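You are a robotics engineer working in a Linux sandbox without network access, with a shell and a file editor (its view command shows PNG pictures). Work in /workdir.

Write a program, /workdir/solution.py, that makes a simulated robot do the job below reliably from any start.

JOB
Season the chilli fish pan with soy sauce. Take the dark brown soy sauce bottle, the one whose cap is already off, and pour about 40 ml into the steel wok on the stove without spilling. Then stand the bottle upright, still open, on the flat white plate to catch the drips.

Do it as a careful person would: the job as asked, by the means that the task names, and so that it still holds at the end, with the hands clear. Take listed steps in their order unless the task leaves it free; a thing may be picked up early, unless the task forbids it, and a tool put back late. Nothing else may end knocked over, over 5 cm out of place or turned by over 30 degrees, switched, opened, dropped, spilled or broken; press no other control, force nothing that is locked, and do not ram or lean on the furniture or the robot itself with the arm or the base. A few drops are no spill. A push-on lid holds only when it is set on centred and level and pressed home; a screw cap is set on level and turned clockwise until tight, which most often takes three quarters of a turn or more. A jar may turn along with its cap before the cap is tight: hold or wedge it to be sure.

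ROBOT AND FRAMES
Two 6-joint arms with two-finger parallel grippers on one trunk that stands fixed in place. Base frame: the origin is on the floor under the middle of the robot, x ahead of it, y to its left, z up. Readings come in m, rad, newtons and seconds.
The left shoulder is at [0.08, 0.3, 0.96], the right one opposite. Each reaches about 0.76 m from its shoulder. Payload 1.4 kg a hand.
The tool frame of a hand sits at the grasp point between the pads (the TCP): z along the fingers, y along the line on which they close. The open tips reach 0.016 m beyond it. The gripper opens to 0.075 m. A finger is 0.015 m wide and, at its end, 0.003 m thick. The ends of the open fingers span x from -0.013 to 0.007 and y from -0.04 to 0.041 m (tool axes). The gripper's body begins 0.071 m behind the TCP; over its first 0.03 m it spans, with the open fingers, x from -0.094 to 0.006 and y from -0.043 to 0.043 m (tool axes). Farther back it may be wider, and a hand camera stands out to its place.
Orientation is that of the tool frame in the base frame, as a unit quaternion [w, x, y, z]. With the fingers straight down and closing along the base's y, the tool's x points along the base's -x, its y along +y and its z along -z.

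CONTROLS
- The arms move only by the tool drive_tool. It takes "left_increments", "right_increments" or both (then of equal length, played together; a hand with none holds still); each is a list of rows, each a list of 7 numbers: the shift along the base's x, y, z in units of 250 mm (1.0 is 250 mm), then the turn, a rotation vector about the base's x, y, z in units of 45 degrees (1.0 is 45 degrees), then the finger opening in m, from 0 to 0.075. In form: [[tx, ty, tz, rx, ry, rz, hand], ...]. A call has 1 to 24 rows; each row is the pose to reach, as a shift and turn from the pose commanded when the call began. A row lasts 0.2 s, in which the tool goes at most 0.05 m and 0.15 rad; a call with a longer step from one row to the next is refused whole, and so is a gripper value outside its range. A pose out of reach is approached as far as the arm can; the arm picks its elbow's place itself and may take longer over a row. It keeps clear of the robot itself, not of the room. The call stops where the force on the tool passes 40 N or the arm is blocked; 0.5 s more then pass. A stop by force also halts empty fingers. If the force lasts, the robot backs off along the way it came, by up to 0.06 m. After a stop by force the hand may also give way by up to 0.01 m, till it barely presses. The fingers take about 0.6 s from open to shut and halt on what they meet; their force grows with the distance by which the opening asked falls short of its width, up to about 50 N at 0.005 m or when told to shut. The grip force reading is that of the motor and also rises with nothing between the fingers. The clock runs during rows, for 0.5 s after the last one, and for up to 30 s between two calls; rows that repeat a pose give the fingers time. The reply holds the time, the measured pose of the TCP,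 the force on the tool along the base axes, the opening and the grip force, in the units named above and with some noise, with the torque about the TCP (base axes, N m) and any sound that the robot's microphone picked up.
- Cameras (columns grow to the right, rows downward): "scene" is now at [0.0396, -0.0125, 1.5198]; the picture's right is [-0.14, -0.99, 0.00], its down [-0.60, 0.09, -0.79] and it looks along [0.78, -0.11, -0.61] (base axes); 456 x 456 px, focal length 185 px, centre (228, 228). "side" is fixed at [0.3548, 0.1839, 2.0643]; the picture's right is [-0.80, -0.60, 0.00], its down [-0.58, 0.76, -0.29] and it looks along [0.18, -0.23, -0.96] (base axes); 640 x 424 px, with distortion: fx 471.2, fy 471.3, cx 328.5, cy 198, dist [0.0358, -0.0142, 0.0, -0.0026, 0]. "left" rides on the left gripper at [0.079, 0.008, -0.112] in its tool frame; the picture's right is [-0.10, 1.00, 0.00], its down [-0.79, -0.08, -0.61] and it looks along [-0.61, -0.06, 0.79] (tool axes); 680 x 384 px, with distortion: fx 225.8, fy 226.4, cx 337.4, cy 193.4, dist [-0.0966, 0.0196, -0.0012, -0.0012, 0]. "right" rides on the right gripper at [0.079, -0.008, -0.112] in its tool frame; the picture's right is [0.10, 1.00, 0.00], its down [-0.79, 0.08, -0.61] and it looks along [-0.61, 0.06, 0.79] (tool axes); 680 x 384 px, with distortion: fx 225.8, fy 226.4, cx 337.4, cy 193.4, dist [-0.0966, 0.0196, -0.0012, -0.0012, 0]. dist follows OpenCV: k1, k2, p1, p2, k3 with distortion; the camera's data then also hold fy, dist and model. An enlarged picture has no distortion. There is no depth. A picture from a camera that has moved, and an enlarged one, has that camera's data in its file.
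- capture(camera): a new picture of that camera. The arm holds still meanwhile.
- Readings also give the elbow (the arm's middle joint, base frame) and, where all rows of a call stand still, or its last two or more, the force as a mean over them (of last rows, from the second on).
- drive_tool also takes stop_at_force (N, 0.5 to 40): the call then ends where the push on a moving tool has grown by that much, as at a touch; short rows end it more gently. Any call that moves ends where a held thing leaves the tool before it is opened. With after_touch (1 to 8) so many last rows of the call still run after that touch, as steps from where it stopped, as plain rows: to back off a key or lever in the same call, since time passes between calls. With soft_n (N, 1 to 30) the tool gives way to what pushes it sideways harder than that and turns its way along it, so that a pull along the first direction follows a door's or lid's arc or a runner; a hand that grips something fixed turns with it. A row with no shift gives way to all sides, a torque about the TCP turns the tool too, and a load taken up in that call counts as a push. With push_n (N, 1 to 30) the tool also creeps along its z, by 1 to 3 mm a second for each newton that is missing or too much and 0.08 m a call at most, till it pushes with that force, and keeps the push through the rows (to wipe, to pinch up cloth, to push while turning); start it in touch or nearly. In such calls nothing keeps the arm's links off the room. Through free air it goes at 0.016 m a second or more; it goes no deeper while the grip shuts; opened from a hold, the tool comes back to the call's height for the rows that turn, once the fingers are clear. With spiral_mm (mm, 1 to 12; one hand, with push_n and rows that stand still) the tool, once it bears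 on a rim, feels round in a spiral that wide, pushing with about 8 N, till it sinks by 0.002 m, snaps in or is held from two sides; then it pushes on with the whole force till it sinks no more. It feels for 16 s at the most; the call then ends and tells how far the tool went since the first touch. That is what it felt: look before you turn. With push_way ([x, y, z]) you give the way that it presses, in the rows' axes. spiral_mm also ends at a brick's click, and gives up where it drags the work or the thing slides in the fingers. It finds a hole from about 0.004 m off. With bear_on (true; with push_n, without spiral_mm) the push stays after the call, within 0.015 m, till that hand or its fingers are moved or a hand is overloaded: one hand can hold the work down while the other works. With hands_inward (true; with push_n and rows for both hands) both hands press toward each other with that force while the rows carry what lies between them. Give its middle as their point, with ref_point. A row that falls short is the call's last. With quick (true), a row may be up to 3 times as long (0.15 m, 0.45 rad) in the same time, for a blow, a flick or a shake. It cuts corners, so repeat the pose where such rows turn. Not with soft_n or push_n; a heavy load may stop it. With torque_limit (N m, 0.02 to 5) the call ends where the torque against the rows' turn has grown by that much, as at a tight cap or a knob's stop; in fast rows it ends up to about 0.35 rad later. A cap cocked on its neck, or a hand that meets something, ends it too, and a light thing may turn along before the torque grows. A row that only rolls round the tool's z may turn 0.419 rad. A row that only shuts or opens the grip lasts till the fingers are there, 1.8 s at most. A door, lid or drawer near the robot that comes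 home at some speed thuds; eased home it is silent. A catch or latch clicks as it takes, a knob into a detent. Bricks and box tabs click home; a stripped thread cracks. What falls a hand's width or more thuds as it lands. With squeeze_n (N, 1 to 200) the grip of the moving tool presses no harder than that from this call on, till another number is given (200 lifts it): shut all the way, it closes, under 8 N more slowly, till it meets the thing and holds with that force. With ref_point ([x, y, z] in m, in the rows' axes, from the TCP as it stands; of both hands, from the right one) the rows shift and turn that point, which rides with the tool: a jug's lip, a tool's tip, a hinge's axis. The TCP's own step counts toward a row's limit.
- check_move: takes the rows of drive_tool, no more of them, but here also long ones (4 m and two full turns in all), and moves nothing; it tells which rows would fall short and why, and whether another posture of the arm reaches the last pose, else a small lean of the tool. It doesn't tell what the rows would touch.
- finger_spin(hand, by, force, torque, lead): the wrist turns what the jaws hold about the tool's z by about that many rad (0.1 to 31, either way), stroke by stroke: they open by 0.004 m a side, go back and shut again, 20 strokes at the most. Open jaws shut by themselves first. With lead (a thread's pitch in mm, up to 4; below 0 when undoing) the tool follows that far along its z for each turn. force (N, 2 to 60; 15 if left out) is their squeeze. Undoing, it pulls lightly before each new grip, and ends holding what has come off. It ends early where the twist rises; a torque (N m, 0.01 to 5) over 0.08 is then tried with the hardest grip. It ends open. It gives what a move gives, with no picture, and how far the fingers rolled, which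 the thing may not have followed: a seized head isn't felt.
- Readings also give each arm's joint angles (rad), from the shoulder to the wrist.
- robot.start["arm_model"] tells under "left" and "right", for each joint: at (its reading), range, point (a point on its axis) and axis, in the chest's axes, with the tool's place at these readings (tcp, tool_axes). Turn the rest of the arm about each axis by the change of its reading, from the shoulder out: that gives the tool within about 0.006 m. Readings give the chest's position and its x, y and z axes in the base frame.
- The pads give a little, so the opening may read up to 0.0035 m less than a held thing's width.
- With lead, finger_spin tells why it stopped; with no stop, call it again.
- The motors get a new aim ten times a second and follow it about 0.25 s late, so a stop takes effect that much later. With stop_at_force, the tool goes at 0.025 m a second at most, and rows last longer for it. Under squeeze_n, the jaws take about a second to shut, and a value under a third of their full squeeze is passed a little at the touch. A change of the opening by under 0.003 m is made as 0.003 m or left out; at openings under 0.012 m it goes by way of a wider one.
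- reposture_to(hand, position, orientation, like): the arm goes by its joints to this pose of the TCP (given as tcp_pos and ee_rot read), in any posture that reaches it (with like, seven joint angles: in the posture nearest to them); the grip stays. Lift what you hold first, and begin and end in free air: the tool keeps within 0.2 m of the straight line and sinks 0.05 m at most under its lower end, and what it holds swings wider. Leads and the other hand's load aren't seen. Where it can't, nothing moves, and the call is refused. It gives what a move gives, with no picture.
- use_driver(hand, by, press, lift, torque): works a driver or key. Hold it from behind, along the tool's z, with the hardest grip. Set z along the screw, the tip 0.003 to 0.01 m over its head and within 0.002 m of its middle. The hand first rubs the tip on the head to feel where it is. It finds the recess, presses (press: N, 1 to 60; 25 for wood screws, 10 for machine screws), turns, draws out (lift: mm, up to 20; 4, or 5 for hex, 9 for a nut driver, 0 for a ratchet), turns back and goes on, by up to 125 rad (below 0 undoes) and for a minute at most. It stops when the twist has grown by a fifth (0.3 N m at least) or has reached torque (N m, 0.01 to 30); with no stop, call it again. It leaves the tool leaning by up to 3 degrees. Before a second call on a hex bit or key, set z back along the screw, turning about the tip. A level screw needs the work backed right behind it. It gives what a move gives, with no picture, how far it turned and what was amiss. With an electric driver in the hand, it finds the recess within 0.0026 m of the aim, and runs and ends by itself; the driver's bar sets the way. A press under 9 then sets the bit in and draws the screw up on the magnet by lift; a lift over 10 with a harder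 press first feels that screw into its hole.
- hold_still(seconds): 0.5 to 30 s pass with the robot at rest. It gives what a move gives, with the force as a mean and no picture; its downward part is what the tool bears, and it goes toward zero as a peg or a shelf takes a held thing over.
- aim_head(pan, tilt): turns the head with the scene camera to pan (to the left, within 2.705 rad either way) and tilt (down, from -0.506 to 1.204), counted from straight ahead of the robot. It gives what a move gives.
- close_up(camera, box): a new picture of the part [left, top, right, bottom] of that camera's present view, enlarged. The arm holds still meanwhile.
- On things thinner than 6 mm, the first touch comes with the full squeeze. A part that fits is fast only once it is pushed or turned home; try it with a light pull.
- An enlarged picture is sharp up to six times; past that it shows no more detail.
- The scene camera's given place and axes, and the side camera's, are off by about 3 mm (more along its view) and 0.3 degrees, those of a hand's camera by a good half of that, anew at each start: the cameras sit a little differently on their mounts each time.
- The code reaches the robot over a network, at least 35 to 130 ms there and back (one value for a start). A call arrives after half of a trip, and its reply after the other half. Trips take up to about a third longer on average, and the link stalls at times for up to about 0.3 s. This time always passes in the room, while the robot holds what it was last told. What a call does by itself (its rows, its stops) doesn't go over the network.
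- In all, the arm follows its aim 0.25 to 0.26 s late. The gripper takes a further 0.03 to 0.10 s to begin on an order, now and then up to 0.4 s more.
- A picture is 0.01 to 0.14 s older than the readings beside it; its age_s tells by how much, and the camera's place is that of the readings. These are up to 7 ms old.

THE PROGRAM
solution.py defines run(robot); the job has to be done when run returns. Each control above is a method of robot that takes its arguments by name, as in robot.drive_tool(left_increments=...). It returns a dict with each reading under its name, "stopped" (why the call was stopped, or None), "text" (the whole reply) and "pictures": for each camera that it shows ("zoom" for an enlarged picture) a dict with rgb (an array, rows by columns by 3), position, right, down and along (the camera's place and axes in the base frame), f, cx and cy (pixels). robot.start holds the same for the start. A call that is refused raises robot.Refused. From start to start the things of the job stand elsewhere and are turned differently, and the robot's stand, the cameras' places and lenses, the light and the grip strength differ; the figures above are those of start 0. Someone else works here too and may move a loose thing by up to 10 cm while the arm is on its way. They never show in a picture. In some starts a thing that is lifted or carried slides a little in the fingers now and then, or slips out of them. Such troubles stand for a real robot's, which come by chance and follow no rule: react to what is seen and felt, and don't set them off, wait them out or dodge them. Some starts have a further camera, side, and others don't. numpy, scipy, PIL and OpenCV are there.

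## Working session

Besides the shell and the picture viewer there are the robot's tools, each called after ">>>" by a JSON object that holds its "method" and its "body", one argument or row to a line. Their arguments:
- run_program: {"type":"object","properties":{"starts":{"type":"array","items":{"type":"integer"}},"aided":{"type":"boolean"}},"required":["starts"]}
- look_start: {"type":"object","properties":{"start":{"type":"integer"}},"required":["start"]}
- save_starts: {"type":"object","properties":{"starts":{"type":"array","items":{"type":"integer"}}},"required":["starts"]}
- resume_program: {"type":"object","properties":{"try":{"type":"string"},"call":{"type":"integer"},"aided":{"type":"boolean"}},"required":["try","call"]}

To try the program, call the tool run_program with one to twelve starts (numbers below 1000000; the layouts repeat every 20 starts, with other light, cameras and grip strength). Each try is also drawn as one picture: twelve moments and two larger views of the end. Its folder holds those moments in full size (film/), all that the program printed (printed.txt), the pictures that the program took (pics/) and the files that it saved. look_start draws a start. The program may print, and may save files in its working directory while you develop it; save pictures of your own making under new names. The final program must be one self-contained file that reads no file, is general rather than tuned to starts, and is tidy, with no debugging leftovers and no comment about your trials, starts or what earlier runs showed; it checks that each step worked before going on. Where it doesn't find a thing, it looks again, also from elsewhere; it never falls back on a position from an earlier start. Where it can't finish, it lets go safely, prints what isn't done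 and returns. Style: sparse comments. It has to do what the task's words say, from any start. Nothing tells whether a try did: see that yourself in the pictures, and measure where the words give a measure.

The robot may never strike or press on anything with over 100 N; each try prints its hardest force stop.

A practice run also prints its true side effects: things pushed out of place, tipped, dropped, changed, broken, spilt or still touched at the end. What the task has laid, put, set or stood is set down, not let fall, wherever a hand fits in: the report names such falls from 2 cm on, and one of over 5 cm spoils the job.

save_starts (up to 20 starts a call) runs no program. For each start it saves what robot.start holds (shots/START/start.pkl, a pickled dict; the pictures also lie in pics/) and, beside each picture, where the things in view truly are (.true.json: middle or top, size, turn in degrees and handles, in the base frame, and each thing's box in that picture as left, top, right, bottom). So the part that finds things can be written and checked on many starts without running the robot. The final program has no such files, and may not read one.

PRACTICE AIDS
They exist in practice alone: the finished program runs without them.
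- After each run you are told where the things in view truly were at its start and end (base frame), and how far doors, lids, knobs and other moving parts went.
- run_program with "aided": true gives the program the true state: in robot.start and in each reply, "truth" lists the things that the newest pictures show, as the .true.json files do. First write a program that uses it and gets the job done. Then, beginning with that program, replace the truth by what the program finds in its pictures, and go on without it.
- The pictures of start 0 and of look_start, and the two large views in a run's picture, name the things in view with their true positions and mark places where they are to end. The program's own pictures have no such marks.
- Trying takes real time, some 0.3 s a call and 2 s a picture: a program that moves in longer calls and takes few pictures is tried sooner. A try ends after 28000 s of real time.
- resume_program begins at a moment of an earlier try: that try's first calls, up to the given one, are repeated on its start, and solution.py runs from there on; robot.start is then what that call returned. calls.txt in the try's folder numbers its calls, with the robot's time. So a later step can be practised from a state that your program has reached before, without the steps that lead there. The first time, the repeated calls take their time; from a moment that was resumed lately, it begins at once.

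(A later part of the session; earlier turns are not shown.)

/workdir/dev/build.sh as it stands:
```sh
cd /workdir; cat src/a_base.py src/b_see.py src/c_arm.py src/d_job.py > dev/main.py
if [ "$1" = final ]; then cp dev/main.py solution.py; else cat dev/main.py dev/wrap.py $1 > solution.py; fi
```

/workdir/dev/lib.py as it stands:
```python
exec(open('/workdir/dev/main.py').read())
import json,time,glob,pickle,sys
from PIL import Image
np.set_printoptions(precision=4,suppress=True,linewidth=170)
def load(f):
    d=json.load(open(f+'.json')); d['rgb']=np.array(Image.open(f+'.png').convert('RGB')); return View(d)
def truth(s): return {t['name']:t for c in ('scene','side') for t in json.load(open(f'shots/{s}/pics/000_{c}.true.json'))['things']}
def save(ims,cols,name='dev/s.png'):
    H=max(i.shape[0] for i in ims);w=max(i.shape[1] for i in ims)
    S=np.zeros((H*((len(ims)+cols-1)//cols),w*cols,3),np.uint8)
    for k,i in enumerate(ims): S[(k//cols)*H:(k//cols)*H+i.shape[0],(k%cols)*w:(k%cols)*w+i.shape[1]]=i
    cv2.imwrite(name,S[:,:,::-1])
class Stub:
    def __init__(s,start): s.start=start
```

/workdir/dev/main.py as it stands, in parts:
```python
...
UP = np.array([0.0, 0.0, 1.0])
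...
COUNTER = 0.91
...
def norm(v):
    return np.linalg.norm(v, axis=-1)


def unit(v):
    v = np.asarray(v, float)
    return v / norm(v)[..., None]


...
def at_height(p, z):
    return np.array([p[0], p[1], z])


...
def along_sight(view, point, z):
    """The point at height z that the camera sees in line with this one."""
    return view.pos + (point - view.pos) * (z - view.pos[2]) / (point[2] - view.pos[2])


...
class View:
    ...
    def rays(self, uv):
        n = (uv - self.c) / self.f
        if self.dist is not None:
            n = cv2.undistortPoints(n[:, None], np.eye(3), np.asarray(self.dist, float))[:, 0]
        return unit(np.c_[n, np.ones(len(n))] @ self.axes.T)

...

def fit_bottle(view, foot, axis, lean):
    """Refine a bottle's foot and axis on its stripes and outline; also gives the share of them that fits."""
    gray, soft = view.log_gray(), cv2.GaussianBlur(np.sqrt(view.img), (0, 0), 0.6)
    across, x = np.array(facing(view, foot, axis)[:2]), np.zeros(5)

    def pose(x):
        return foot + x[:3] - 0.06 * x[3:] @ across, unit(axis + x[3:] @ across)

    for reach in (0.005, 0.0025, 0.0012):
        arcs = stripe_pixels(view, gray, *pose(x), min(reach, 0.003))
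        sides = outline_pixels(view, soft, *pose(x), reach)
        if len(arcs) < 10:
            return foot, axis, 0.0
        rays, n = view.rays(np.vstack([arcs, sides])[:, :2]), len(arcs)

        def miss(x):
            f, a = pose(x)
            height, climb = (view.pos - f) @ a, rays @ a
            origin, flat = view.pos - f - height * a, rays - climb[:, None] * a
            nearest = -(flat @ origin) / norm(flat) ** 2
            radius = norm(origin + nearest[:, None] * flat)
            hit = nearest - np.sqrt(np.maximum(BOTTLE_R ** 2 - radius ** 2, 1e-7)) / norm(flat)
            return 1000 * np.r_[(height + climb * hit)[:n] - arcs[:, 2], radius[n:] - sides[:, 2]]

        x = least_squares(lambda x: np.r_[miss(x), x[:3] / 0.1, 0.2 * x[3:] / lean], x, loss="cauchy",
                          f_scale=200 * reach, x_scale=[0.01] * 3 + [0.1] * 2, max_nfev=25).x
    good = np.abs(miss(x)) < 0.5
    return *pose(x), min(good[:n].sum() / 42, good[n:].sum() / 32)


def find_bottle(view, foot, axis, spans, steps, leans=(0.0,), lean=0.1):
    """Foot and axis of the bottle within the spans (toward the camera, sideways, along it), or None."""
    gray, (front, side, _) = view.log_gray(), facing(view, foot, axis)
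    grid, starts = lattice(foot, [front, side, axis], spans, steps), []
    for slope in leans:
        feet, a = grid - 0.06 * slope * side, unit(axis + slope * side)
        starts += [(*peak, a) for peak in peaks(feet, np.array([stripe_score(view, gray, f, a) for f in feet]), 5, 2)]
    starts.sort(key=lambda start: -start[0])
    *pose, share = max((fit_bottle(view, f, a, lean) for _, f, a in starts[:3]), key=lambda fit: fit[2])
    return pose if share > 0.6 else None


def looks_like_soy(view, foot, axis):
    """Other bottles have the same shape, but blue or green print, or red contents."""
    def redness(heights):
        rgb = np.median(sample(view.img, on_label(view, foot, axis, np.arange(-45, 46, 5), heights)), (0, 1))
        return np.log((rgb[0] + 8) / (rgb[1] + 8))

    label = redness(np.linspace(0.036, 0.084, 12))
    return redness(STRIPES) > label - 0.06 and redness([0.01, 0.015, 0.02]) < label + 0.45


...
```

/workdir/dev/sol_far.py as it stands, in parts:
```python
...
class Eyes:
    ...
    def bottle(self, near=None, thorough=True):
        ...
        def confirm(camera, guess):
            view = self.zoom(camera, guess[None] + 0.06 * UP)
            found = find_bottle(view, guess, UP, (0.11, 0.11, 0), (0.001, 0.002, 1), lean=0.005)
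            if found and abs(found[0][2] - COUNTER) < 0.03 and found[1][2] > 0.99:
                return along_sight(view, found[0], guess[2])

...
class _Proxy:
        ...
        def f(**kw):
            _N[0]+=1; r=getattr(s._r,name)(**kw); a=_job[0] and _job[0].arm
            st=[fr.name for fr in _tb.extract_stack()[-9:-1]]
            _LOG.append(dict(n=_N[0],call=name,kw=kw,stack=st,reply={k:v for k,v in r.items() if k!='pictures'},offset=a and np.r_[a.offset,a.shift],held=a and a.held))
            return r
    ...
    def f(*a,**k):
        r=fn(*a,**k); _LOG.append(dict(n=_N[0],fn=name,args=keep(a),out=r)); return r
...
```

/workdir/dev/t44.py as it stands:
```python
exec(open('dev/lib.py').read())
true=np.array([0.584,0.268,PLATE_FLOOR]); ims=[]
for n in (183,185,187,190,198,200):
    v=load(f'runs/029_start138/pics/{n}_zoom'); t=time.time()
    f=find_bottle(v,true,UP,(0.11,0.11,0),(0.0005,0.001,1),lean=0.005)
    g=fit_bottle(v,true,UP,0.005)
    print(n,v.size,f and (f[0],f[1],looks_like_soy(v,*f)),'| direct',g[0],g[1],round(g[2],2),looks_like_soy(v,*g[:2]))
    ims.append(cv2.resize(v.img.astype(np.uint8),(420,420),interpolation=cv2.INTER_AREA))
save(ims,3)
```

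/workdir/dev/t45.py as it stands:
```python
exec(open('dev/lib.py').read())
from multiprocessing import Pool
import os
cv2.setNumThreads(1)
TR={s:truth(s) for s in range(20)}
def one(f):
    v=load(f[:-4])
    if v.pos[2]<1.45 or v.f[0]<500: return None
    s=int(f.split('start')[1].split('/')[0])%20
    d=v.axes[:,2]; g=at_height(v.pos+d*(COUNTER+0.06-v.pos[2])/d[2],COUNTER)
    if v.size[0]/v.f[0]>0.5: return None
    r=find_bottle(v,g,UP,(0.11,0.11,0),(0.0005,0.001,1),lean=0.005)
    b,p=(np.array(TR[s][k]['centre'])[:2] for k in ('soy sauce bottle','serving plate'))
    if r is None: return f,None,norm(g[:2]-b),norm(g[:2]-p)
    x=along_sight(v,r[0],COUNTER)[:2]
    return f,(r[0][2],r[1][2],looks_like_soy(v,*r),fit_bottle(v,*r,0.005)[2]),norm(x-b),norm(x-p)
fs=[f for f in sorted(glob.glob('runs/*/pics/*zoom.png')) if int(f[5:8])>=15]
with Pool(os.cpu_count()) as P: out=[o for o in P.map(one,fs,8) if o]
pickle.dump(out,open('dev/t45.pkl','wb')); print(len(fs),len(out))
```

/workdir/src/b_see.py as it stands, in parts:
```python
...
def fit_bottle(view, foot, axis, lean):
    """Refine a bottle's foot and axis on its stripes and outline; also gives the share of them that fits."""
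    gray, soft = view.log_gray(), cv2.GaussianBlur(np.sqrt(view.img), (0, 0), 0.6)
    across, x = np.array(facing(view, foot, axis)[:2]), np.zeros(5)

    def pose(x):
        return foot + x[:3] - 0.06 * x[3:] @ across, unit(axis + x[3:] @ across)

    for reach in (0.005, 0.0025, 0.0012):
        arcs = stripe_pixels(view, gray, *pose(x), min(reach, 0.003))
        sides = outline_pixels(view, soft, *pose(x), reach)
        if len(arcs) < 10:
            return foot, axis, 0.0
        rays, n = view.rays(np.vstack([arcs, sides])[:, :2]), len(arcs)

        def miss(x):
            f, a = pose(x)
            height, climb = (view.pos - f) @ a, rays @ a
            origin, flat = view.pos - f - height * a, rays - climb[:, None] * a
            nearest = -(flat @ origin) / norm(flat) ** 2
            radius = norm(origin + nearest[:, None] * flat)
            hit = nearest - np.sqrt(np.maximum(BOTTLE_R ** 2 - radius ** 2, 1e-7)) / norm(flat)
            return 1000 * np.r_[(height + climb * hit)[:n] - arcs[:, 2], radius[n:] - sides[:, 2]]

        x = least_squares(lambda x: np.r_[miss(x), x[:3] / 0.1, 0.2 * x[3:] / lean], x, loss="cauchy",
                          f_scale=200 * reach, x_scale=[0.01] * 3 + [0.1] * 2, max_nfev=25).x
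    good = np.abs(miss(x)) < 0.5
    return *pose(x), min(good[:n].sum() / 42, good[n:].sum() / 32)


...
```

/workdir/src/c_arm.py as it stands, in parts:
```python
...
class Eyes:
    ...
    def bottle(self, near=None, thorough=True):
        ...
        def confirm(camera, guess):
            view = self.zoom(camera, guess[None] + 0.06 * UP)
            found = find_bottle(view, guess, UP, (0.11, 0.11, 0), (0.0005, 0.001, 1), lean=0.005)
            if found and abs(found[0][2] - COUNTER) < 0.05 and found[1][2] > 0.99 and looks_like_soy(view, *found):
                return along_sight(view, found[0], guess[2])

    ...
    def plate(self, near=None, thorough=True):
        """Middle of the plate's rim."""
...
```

```bash
cd /workdir && sed -i 's/d=v.axes\[:,2\];/d=v.rays(np.array([v.size\/2.]))[0];/' dev/t45.py && cat > dev/t46.py <<'E'
import pickle,numpy as np
out=pickle.load(open('dev/t45.pkl','rb'))
for name,sel in (('at start place',lambda o:o[2]<0.035),('on plate',lambda o:o[3]<0.035),('other',lambda o:min(o[2:])>=0.035)):
    S=[o for o in out if sel(o)]; F=[o for o in S if o[1]]
    print(name,len(S),'found',len(F))
    if F:
        A=np.array([o[1] for o in F],float); print('  z',np.percentile(A[:,0],[0,2,10,50,90,100]).round(3),'az',np.percentile(A[:,1],[0,2,10,50]).round(4),'soy',A[:,2].mean().round(3),'share',np.percentile(A[:,3],[0,2,10,50]).round(2))
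    if name=='other':
        for o in F: print('   ',o[0][5:],np.round(np.array(o[1],float),3),np.round(o[2:],3))
    else:
        print('  not found:',[o[0][5:-9].replace('/pics','') for o in S if not o[1]][:40])
        print('  weak:',[(o[0][5:-9].replace('/pics',''),round(float(o[1][0]),3),round(float(o[1][3]),2)) for o in F if o[1][3]<0.8 or abs(o[1][0]-.913)>0.025])
E
OMP_NUM_THREADS=1 OPENBLAS_NUM_THREADS=1 timeout 570 python dev/t45.py && python dev/t46.py
```

```text
2528 553
at start place 280 found 275
  z [0.902 0.904 0.906 0.91  0.914 0.919] az [0.9999 0.9999 1.     1.    ] soy 1.0 share [0.62 0.73 0.92 1.  ]
  not found: ['026_start2/015', '027_start120/015', '027_start120/017', '027_start22/015', '027_start22/018']
  weak: [('018_start112/016', 0.907, 0.76), ('018_start117/015', 0.905, 0.66), ('026_start0/015', 0.912, 0.62), ('026_start20/015', 0.909, 0.62), ('027_start40/015', 0.911, 0.75), ('027_start42/018', 0.909, 0.62), ('027_start60/038', 0.913, 0.67), ('028_start80/019', 0.91, 0.72), ('029_start132/016', 0.903, 0.75), ('029_start137/015', 0.907, 0.75)]
on plate 110 found 107
  z [0.816 0.827 0.854 0.896 0.906 0.91 ] az [0.9758 0.9819 0.9913 0.9995] soy 1.0 share [0.56 0.62 0.69 0.91]
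  not found: ['029_start138/215', '029_start138/220', '029_start138/228']
  weak: [('016_start100/167', 0.884, 0.86), ('016_start104/167', 0.887, 0.9), ('018_start115/162', 0.879, 0.9), ('018_start115/170', 0.881, 0.88), ('018_start116/170', 0.883, 0.86), ('018_start119/171', 0.898, 0.69), ('019_start121/181', 0.877, 0.86), ('019_start127/166', 0.892, 0.78), ('025_start120/221', 0.879, 0.86), ('025_start40/172', 0.887, 0.88), ('027_start120/224', 0.885, 0.76), ('027_start22/192', 0.873, 0.74), ('027_start28/174', 0.887, 0.88), ('027_start40/212', 0.893, 0.78), ('027_start42/175', 0.885, 0.86), ('028_start80/225', 0.885, 0.88), ('029_start136/182', 0.888, 0.86), ('029_start136/183', 0.886, 0.86), ('029_start137/246', 0.883, 0.93), ('029_start137/247', 0.876, 0.88), ('029_start138/183', 0.827, 0.66), ('029_start138/185', 0.84, 0.69), ('029_start138/190', 0.816, 0.69), ('029_start138/193', 0.855, 0.72), ('029_start138/198', 0.837, 0.62), ('029_start138/200', 0.83, 0.56), ('029_start138/202', 0.836, 0.66), ('029_start138/207', 0.836, 0.56), ('029_start138/210', 0.853, 0.62), ('029_start138/218', 0.834, 0.79), ('029_start138/225', 0.833, 0.69), ('029_start138/234', 0.825, 0.66), ('029_start139/178', 0.901, 0.69)]
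other 163 found 12
  z [0.909 0.909 0.909 0.913 0.922 0.924] az [0.9993 0.9993 0.9995 0.9999] soy 0.25 share [1. 1. 1. 1.]
    019_start125/pics/007_zoom.png [0.913 1.    0.    1.   ] [0.793 0.61 ]
    023_start25/pics/001_zoom.png [0.915 1.    0.    1.   ] [0.751 0.557]
    023_start25/pics/002_zoom.png [0.909 1.    0.    1.   ] [0.78  0.599]
    023_start45/pics/001_zoom.png [0.911 1.    0.    1.   ] [0.747 0.553]
    023_start45/pics/002_zoom.png [0.913 1.    0.    1.   ] [0.778 0.597]
    023_start65/pics/001_zoom.png [0.922 0.999 0.    1.   ] [0.807 0.624]
    023_start65/pics/002_zoom.png [0.924 0.999 0.    1.   ] [0.776 0.581]
    023_start85/pics/001_zoom.png [0.913 1.    0.    1.   ] [0.775 0.594]
    023_start85/pics/002_zoom.png [0.915 1.    0.    1.   ] [0.744 0.551]
    024_start120/pics/069_zoom.png [0.91 1.   1.   1.  ] [0.04  0.281]
    024_start120/pics/072_zoom.png [0.91 1.   1.   1.  ] [0.04  0.281]
    024_start120/pics/074_zoom.png [0.909 1.    1.    1.   ] [0.04  0.281]
```

```bash
cd /workdir && cat > dev/t47.py <<'E'
exec(open('dev/lib.py').read())
from multiprocessing import Pool
cv2.setNumThreads(1)
code=open('dev/main.py').read(); code=code[code.index('def fit_bottle'):code.index('def looks_like_soy')]
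code=code.replace("return foot + x[:3] - 0.06 * x[3:] @ across, unit(axis + x[3:] @ across)","return foot + x[:3] - 0.06 * lean * x[3:] @ across, unit(axis + lean * x[3:] @ across)")
code=code.replace("0.2 * x[3:] / lean]","0.2 * x[3:]]").replace("[0.1] * 2","[1] * 2").replace("return foot, axis, 0.0","return foot, axis, (0.0,0.0)")
code=code.replace("min(good[:n].sum() / 42, good[n:].sum() / 32)","(good[:n].sum() / 42, good[n:].sum() / 32)").replace("return pose if share > 0.6 else None","return pose,share,starts[0][0]")
exec(code)
old={o[0]:o for o in pickle.load(open('dev/t45.pkl','rb'))}
TR={s:truth(s) for s in range(20)}
def one(f):
    v=load(f[:-4]); s=int(f.split('start')[1].split('/')[0])%20
    d=v.rays(np.array([v.size/2.]))[0]; g=at_height(v.pos+d*(COUNTER+0.06-v.pos[2])/d[2],COUNTER)
    r,share,sc=find_bottle(v,g,UP,(0.11,0.11,0),(0.0005,0.001,1),lean=0.0)
    b,p=(np.array(TR[s][k]['centre'])[:2] for k in ('soy sauce bottle','serving plate'))
    x=along_sight(v,r[0],COUNTER)[:2]
    return f,(r[0][2],looks_like_soy(v,*r),*share,sc),norm(x-b),norm(x-p),old[f]
with Pool(2) as P: out=P.map(one,list(old),8)
pickle.dump(out,open('dev/t47.pkl','wb'))
E
cat > dev/t48.py <<'E'
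import pickle,numpy as np
np.set_printoptions(suppress=True,precision=3,linewidth=150)
out=pickle.load(open('dev/t47.pkl','rb'))
for name,sel in (('start',lambda o:o[4][2]<0.045),('plate',lambda o:o[4][3]<0.035),('other',lambda o:o[4][2]>=0.045 and o[4][3]>=0.035)):
    S=[o for o in out if sel(o)]; A=np.array([o[1] for o in S],float); print(name,len(S))
    print(np.percentile(A,[0,1,5,50,95,100],axis=0))
    odd=[o for o in S if (o[1][2]>0.5 and o[1][1] if name=='other' else o[1][2]<0.8 or abs(o[1][0]-0.91)>0.03)]
    for o in odd[:22]: print('   ',o[0][5:-9],np.array(o[1],float),np.array(o[2:4]))
E
OMP_NUM_THREADS=1 OPENBLAS_NUM_THREADS=1 timeout 570 python dev/t47.py && python dev/t48.py
```

```text
start 283
[[0.901 1.    0.429 0.656 0.567]
 [0.901 1.    0.574 0.688 0.784]
 [0.906 1.    0.762 0.938 1.136]
 [0.909 1.    1.    1.25  1.5  ]
 [0.913 1.    1.    1.406 1.5  ]
 [0.917 1.    1.    1.469 1.5  ]]
    016_start105/pics/002 [0.909 1.    0.786 1.312 1.241] [0.005 0.217]
    016_start105/pics/013 [0.909 1.    0.762 1.344 1.476] [0.005 0.217]
    016_start105/pics/015 [0.909 1.    0.762 1.312 1.494] [0.005 0.217]
    018_start111/pics/013 [0.907 1.    0.786 1.25  1.5  ] [0.004 0.193]
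    018_start111/pics/015 [0.907 1.    0.786 1.281 1.5  ] [0.004 0.193]
    018_start112/pics/016 [0.909 1.    0.762 0.938 1.101] [0.01  0.181]
    019_start121/pics/002 [0.902 1.    0.69  1.062 1.439] [0.005 0.196]
    019_start121/pics/013 [0.903 1.    0.69  1.156 1.076] [0.005 0.196]
    019_start121/pics/015 [0.903 1.    0.69  1.062 1.08 ] [0.005 0.196]
    026_start0/pics/015 [0.908 1.    0.619 0.75  0.857] [0.007 0.245]
    026_start2/pics/015 [0.912 1.    0.429 1.219 0.626] [0.007 0.18 ]
    026_start20/pics/015 [0.909 1.    0.619 0.75  0.893] [0.003 0.252]
    027_start120/pics/015 [0.909 1.    0.595 0.656 0.928] [0.003 0.252]
    027_start120/pics/017 [0.909 1.    0.595 0.656 0.923] [0.003 0.252]
    027_start22/pics/015 [0.912 1.    0.476 1.    0.567] [0.003 0.176]
    027_start22/pics/018 [0.912 1.    0.476 1.031 0.603] [0.003 0.176]
    027_start40/pics/015 [0.909 1.    0.714 0.812 1.156] [0.004 0.249]
    027_start42/pics/018 [0.907 1.    0.619 1.094 0.818] [0.002 0.177]
    027_start60/pics/038 [0.908 1.    0.667 0.688 1.006] [0.007 0.245]
plate 110
[[0.9   1.    0.571 0.125 1.089]
 [0.907 1.    0.81  0.159 1.186]
 [0.909 1.    0.905 0.219 1.392]
 [0.914 1.    1.    0.719 1.5  ]
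 [0.917 1.    1.    1.08  1.5  ]
 [0.923 1.    1.    1.156 1.5  ]]
    019_start121/pics/181 [0.9   1.    0.571 1.094 1.421] [0.189 0.003]
other 160
[[0.784 0.    0.    0.    0.299]
 [0.83  0.    0.    0.    0.302]
 [0.863 0.    0.    0.    0.457]
 [0.91  1.    0.083 0.297 0.524]
 [0.941 1.    0.955 1.22  1.5  ]
 [0.97  1.    1.    1.438 1.5  ]]
```

```bash
cd /workdir && python - <<'E'
import pickle,numpy as np
out=pickle.load(open('dev/t47.pkl','rb'))
sc=lambda o:0.75*o[1][2]+0.25*min(o[1][3],1)
oth=[o for o in out if o[4][2]>=0.045 and o[4][3]>=0.035 and o[1][1]]
print('false, soy colour:',np.sort([sc(o) for o in oth])[-6:].round(2))
print('plate:',np.sort([sc(o) for o in out if o[4][3]<0.035])[:8].round(2))
print('start:',np.sort([sc(o) for o in out if o[4][2]<0.045])[:10].round(2))
def sub(p,pairs):
    s=open(p).read()
    for a,b in pairs:
        assert s.count(a)==1,(p,a,s.count(a))
        s=s.replace(a,b)
    open(p,'w').write(s)
sub('src/b_see.py',[
('''    """Refine a bottle's foot and axis on its stripes and outline; also gives the share of them that fits."""
''','''    """Refine a bottle's foot, and its axis within about the lean, on its stripes and outline; rates the fit, too."""
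'''),
('''        return foot + x[:3] - 0.06 * x[3:] @ across, unit(axis + x[3:] @ across)
''','''        slope = lean * x[3:] @ across
        return foot + x[:3] - 0.06 * slope, unit(axis + slope)
'''),
("0.2 * x[3:] / lean]","0.2 * x[3:]]"),("[0.1] * 2","[1.0] * 2"),
('''    return *pose(x), min(good[:n].sum() / 42, good[n:].sum() / 32)
''','''    stripes, outline = good[:n].sum() / 42, min(1, good[n:].sum() / 32)
    # With a known axis the stripes nearly suffice, which helps where the outline fades against the white plate.
    return *pose(x), min(stripes, outline) if lean else 0.75 * stripes + 0.25 * outline
'''),
])
sub('src/c_arm.py',[("lean=0.005)","lean=0.0)"),("abs(found[0][2] - COUNTER) < 0.05 and found[1][2] > 0.99 and","abs(found[0][2] - COUNTER) < 0.03 and")])
E
sh dev/build.sh final; awk 'length>120' solution.py; sed -i 's/lean=0.005/lean=0.0/; s/true,UP,0.005/true,UP,0.0/' dev/t44.py; python dev/t44.py; cat dev/t38.py | head -40
```

```text
false, soy colour: [0.44 0.48 0.49 0.5  0.5  0.54]
plate: [0.68 0.75 0.75 0.76 0.76 0.78 0.79 0.8 ]
start: [0.57 0.61 0.61 0.61 0.61 0.65 0.65 0.67 0.71 0.74]
183 [456 456] (array([0.5865, 0.2678, 0.9139]), array([0., 0., 1.]), np.True_) | direct [0.5865 0.2678 0.9138] [0. 0. 1.] 0.8 True
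185 [456 456] (array([0.5865, 0.2678, 0.9139]), array([0., 0., 1.]), np.True_) | direct [0.5864 0.2678 0.914 ] [0. 0. 1.] 0.8 True
187 [640 422] None | direct [0.584 0.268 0.916] [0. 0. 1.] 0.0 True
190 [456 456] (array([0.5883, 0.2684, 0.9131]), array([0., 0., 1.]), np.True_) | direct [0.5886 0.2685 0.9128] [0. 0. 1.] 0.75 True
198 [456 456] (array([0.5858, 0.2676, 0.9144]), array([0., 0., 1.]), np.True_) | direct [0.586  0.2677 0.9142] [0. 0. 1.] 0.8 True
200 [456 456] (array([0.5859, 0.2677, 0.9143]), array([0., 0., 1.]), np.True_) | direct [0.586  0.2677 0.9142] [0. 0. 1.] 0.8 True
exec(open('dev/lib.py').read())
R=pickle.load(open('dev/zooms.pkl','rb'))
for f,best,res in [r for r in R if r[1] and min(r[2])<6]:
    v=load(f[:-4]); r=v.rays(np.array([v.size/2.0]))[0]; g=v.pos+r*(0.97-v.pos[2])/r[2]; g[2]=0.91
    rng=np.random.default_rng(0); out=''
    for steps in ((0.001,0.002,1),(0.0005,0.002,1),(0.0005,0.0015,1)):
        for k in range(6):
            r=find_bottle(v,g+np.r_[rng.uniform(-0.004,0.004,2),0],UP,(0.06,0.06,0),steps,lean=0.005)
            out+='N' if not r else 'L' if norm(along_sight(v,r[0],0.91)-along_sight(v,best[0],0.91))>0.004 else 'G' if abs(r[0][2]-0.91)>0.03 or r[1][2]<0.99 else 'z' if norm(r[0]-best[0])>0.01 else '.'
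        out+=' '
    print(f[5:-9],out,best[0].round(3))
```

```bash
cd /workdir && python - <<'E'
import pickle,numpy as np
np.set_printoptions(suppress=True,precision=2)
out=pickle.load(open('dev/t47.pkl','rb'))
sc=lambda o:0.75*o[1][2]+0.25*min(o[1][3],1)
oth=sorted([o for o in out if o[4][2]>=0.045 and o[4][3]>=0.035 and o[1][1]],key=sc)[-8:]
for o in oth: print(o[0][5:-9],np.array(o[1],float),np.array(o[2:4]))
print('true: least stripe score',np.sort([o[1][4] for o in out if o[4][2]<0.045 or o[4][3]<0.035])[:12])
E
```

```text
018_start114/pics/150 [0.89 1.   0.45 0.41 0.53] [0.17 0.01]
019_start129/pics/152 [0.86 1.   0.38 0.62 0.61] [0.18 0.01]
018_start116/pics/148 [0.91 1.   0.48 0.34 0.69] [0.18 0.03]
019_start128/pics/004 [0.94 1.   0.33 0.94 0.6 ] [0.06 0.2 ]
029_start135/pics/140 [0.94 1.   0.43 0.69 0.64] [0.25 0.04]
027_start40/pics/197 [0.92 1.   0.38 0.84 0.51] [0.29 0.04]
029_start130/pics/155 [0.89 1.   0.48 0.56 0.51] [0.24 0.  ]
025_start20/pics/184 [0.94 1.   0.48 0.72 0.55] [0.28 0.03]
true: least stripe score [0.57 0.6  0.63 0.82 0.86 0.89 0.92 0.93 1.01 1.08 1.08 1.09]
```

```bash
cd /workdir && cp solution.py dev/solution_v22.py && md5sum solution.py
```

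```text
1dfdf008b981c24d610eec50077dfe60  solution.py
```

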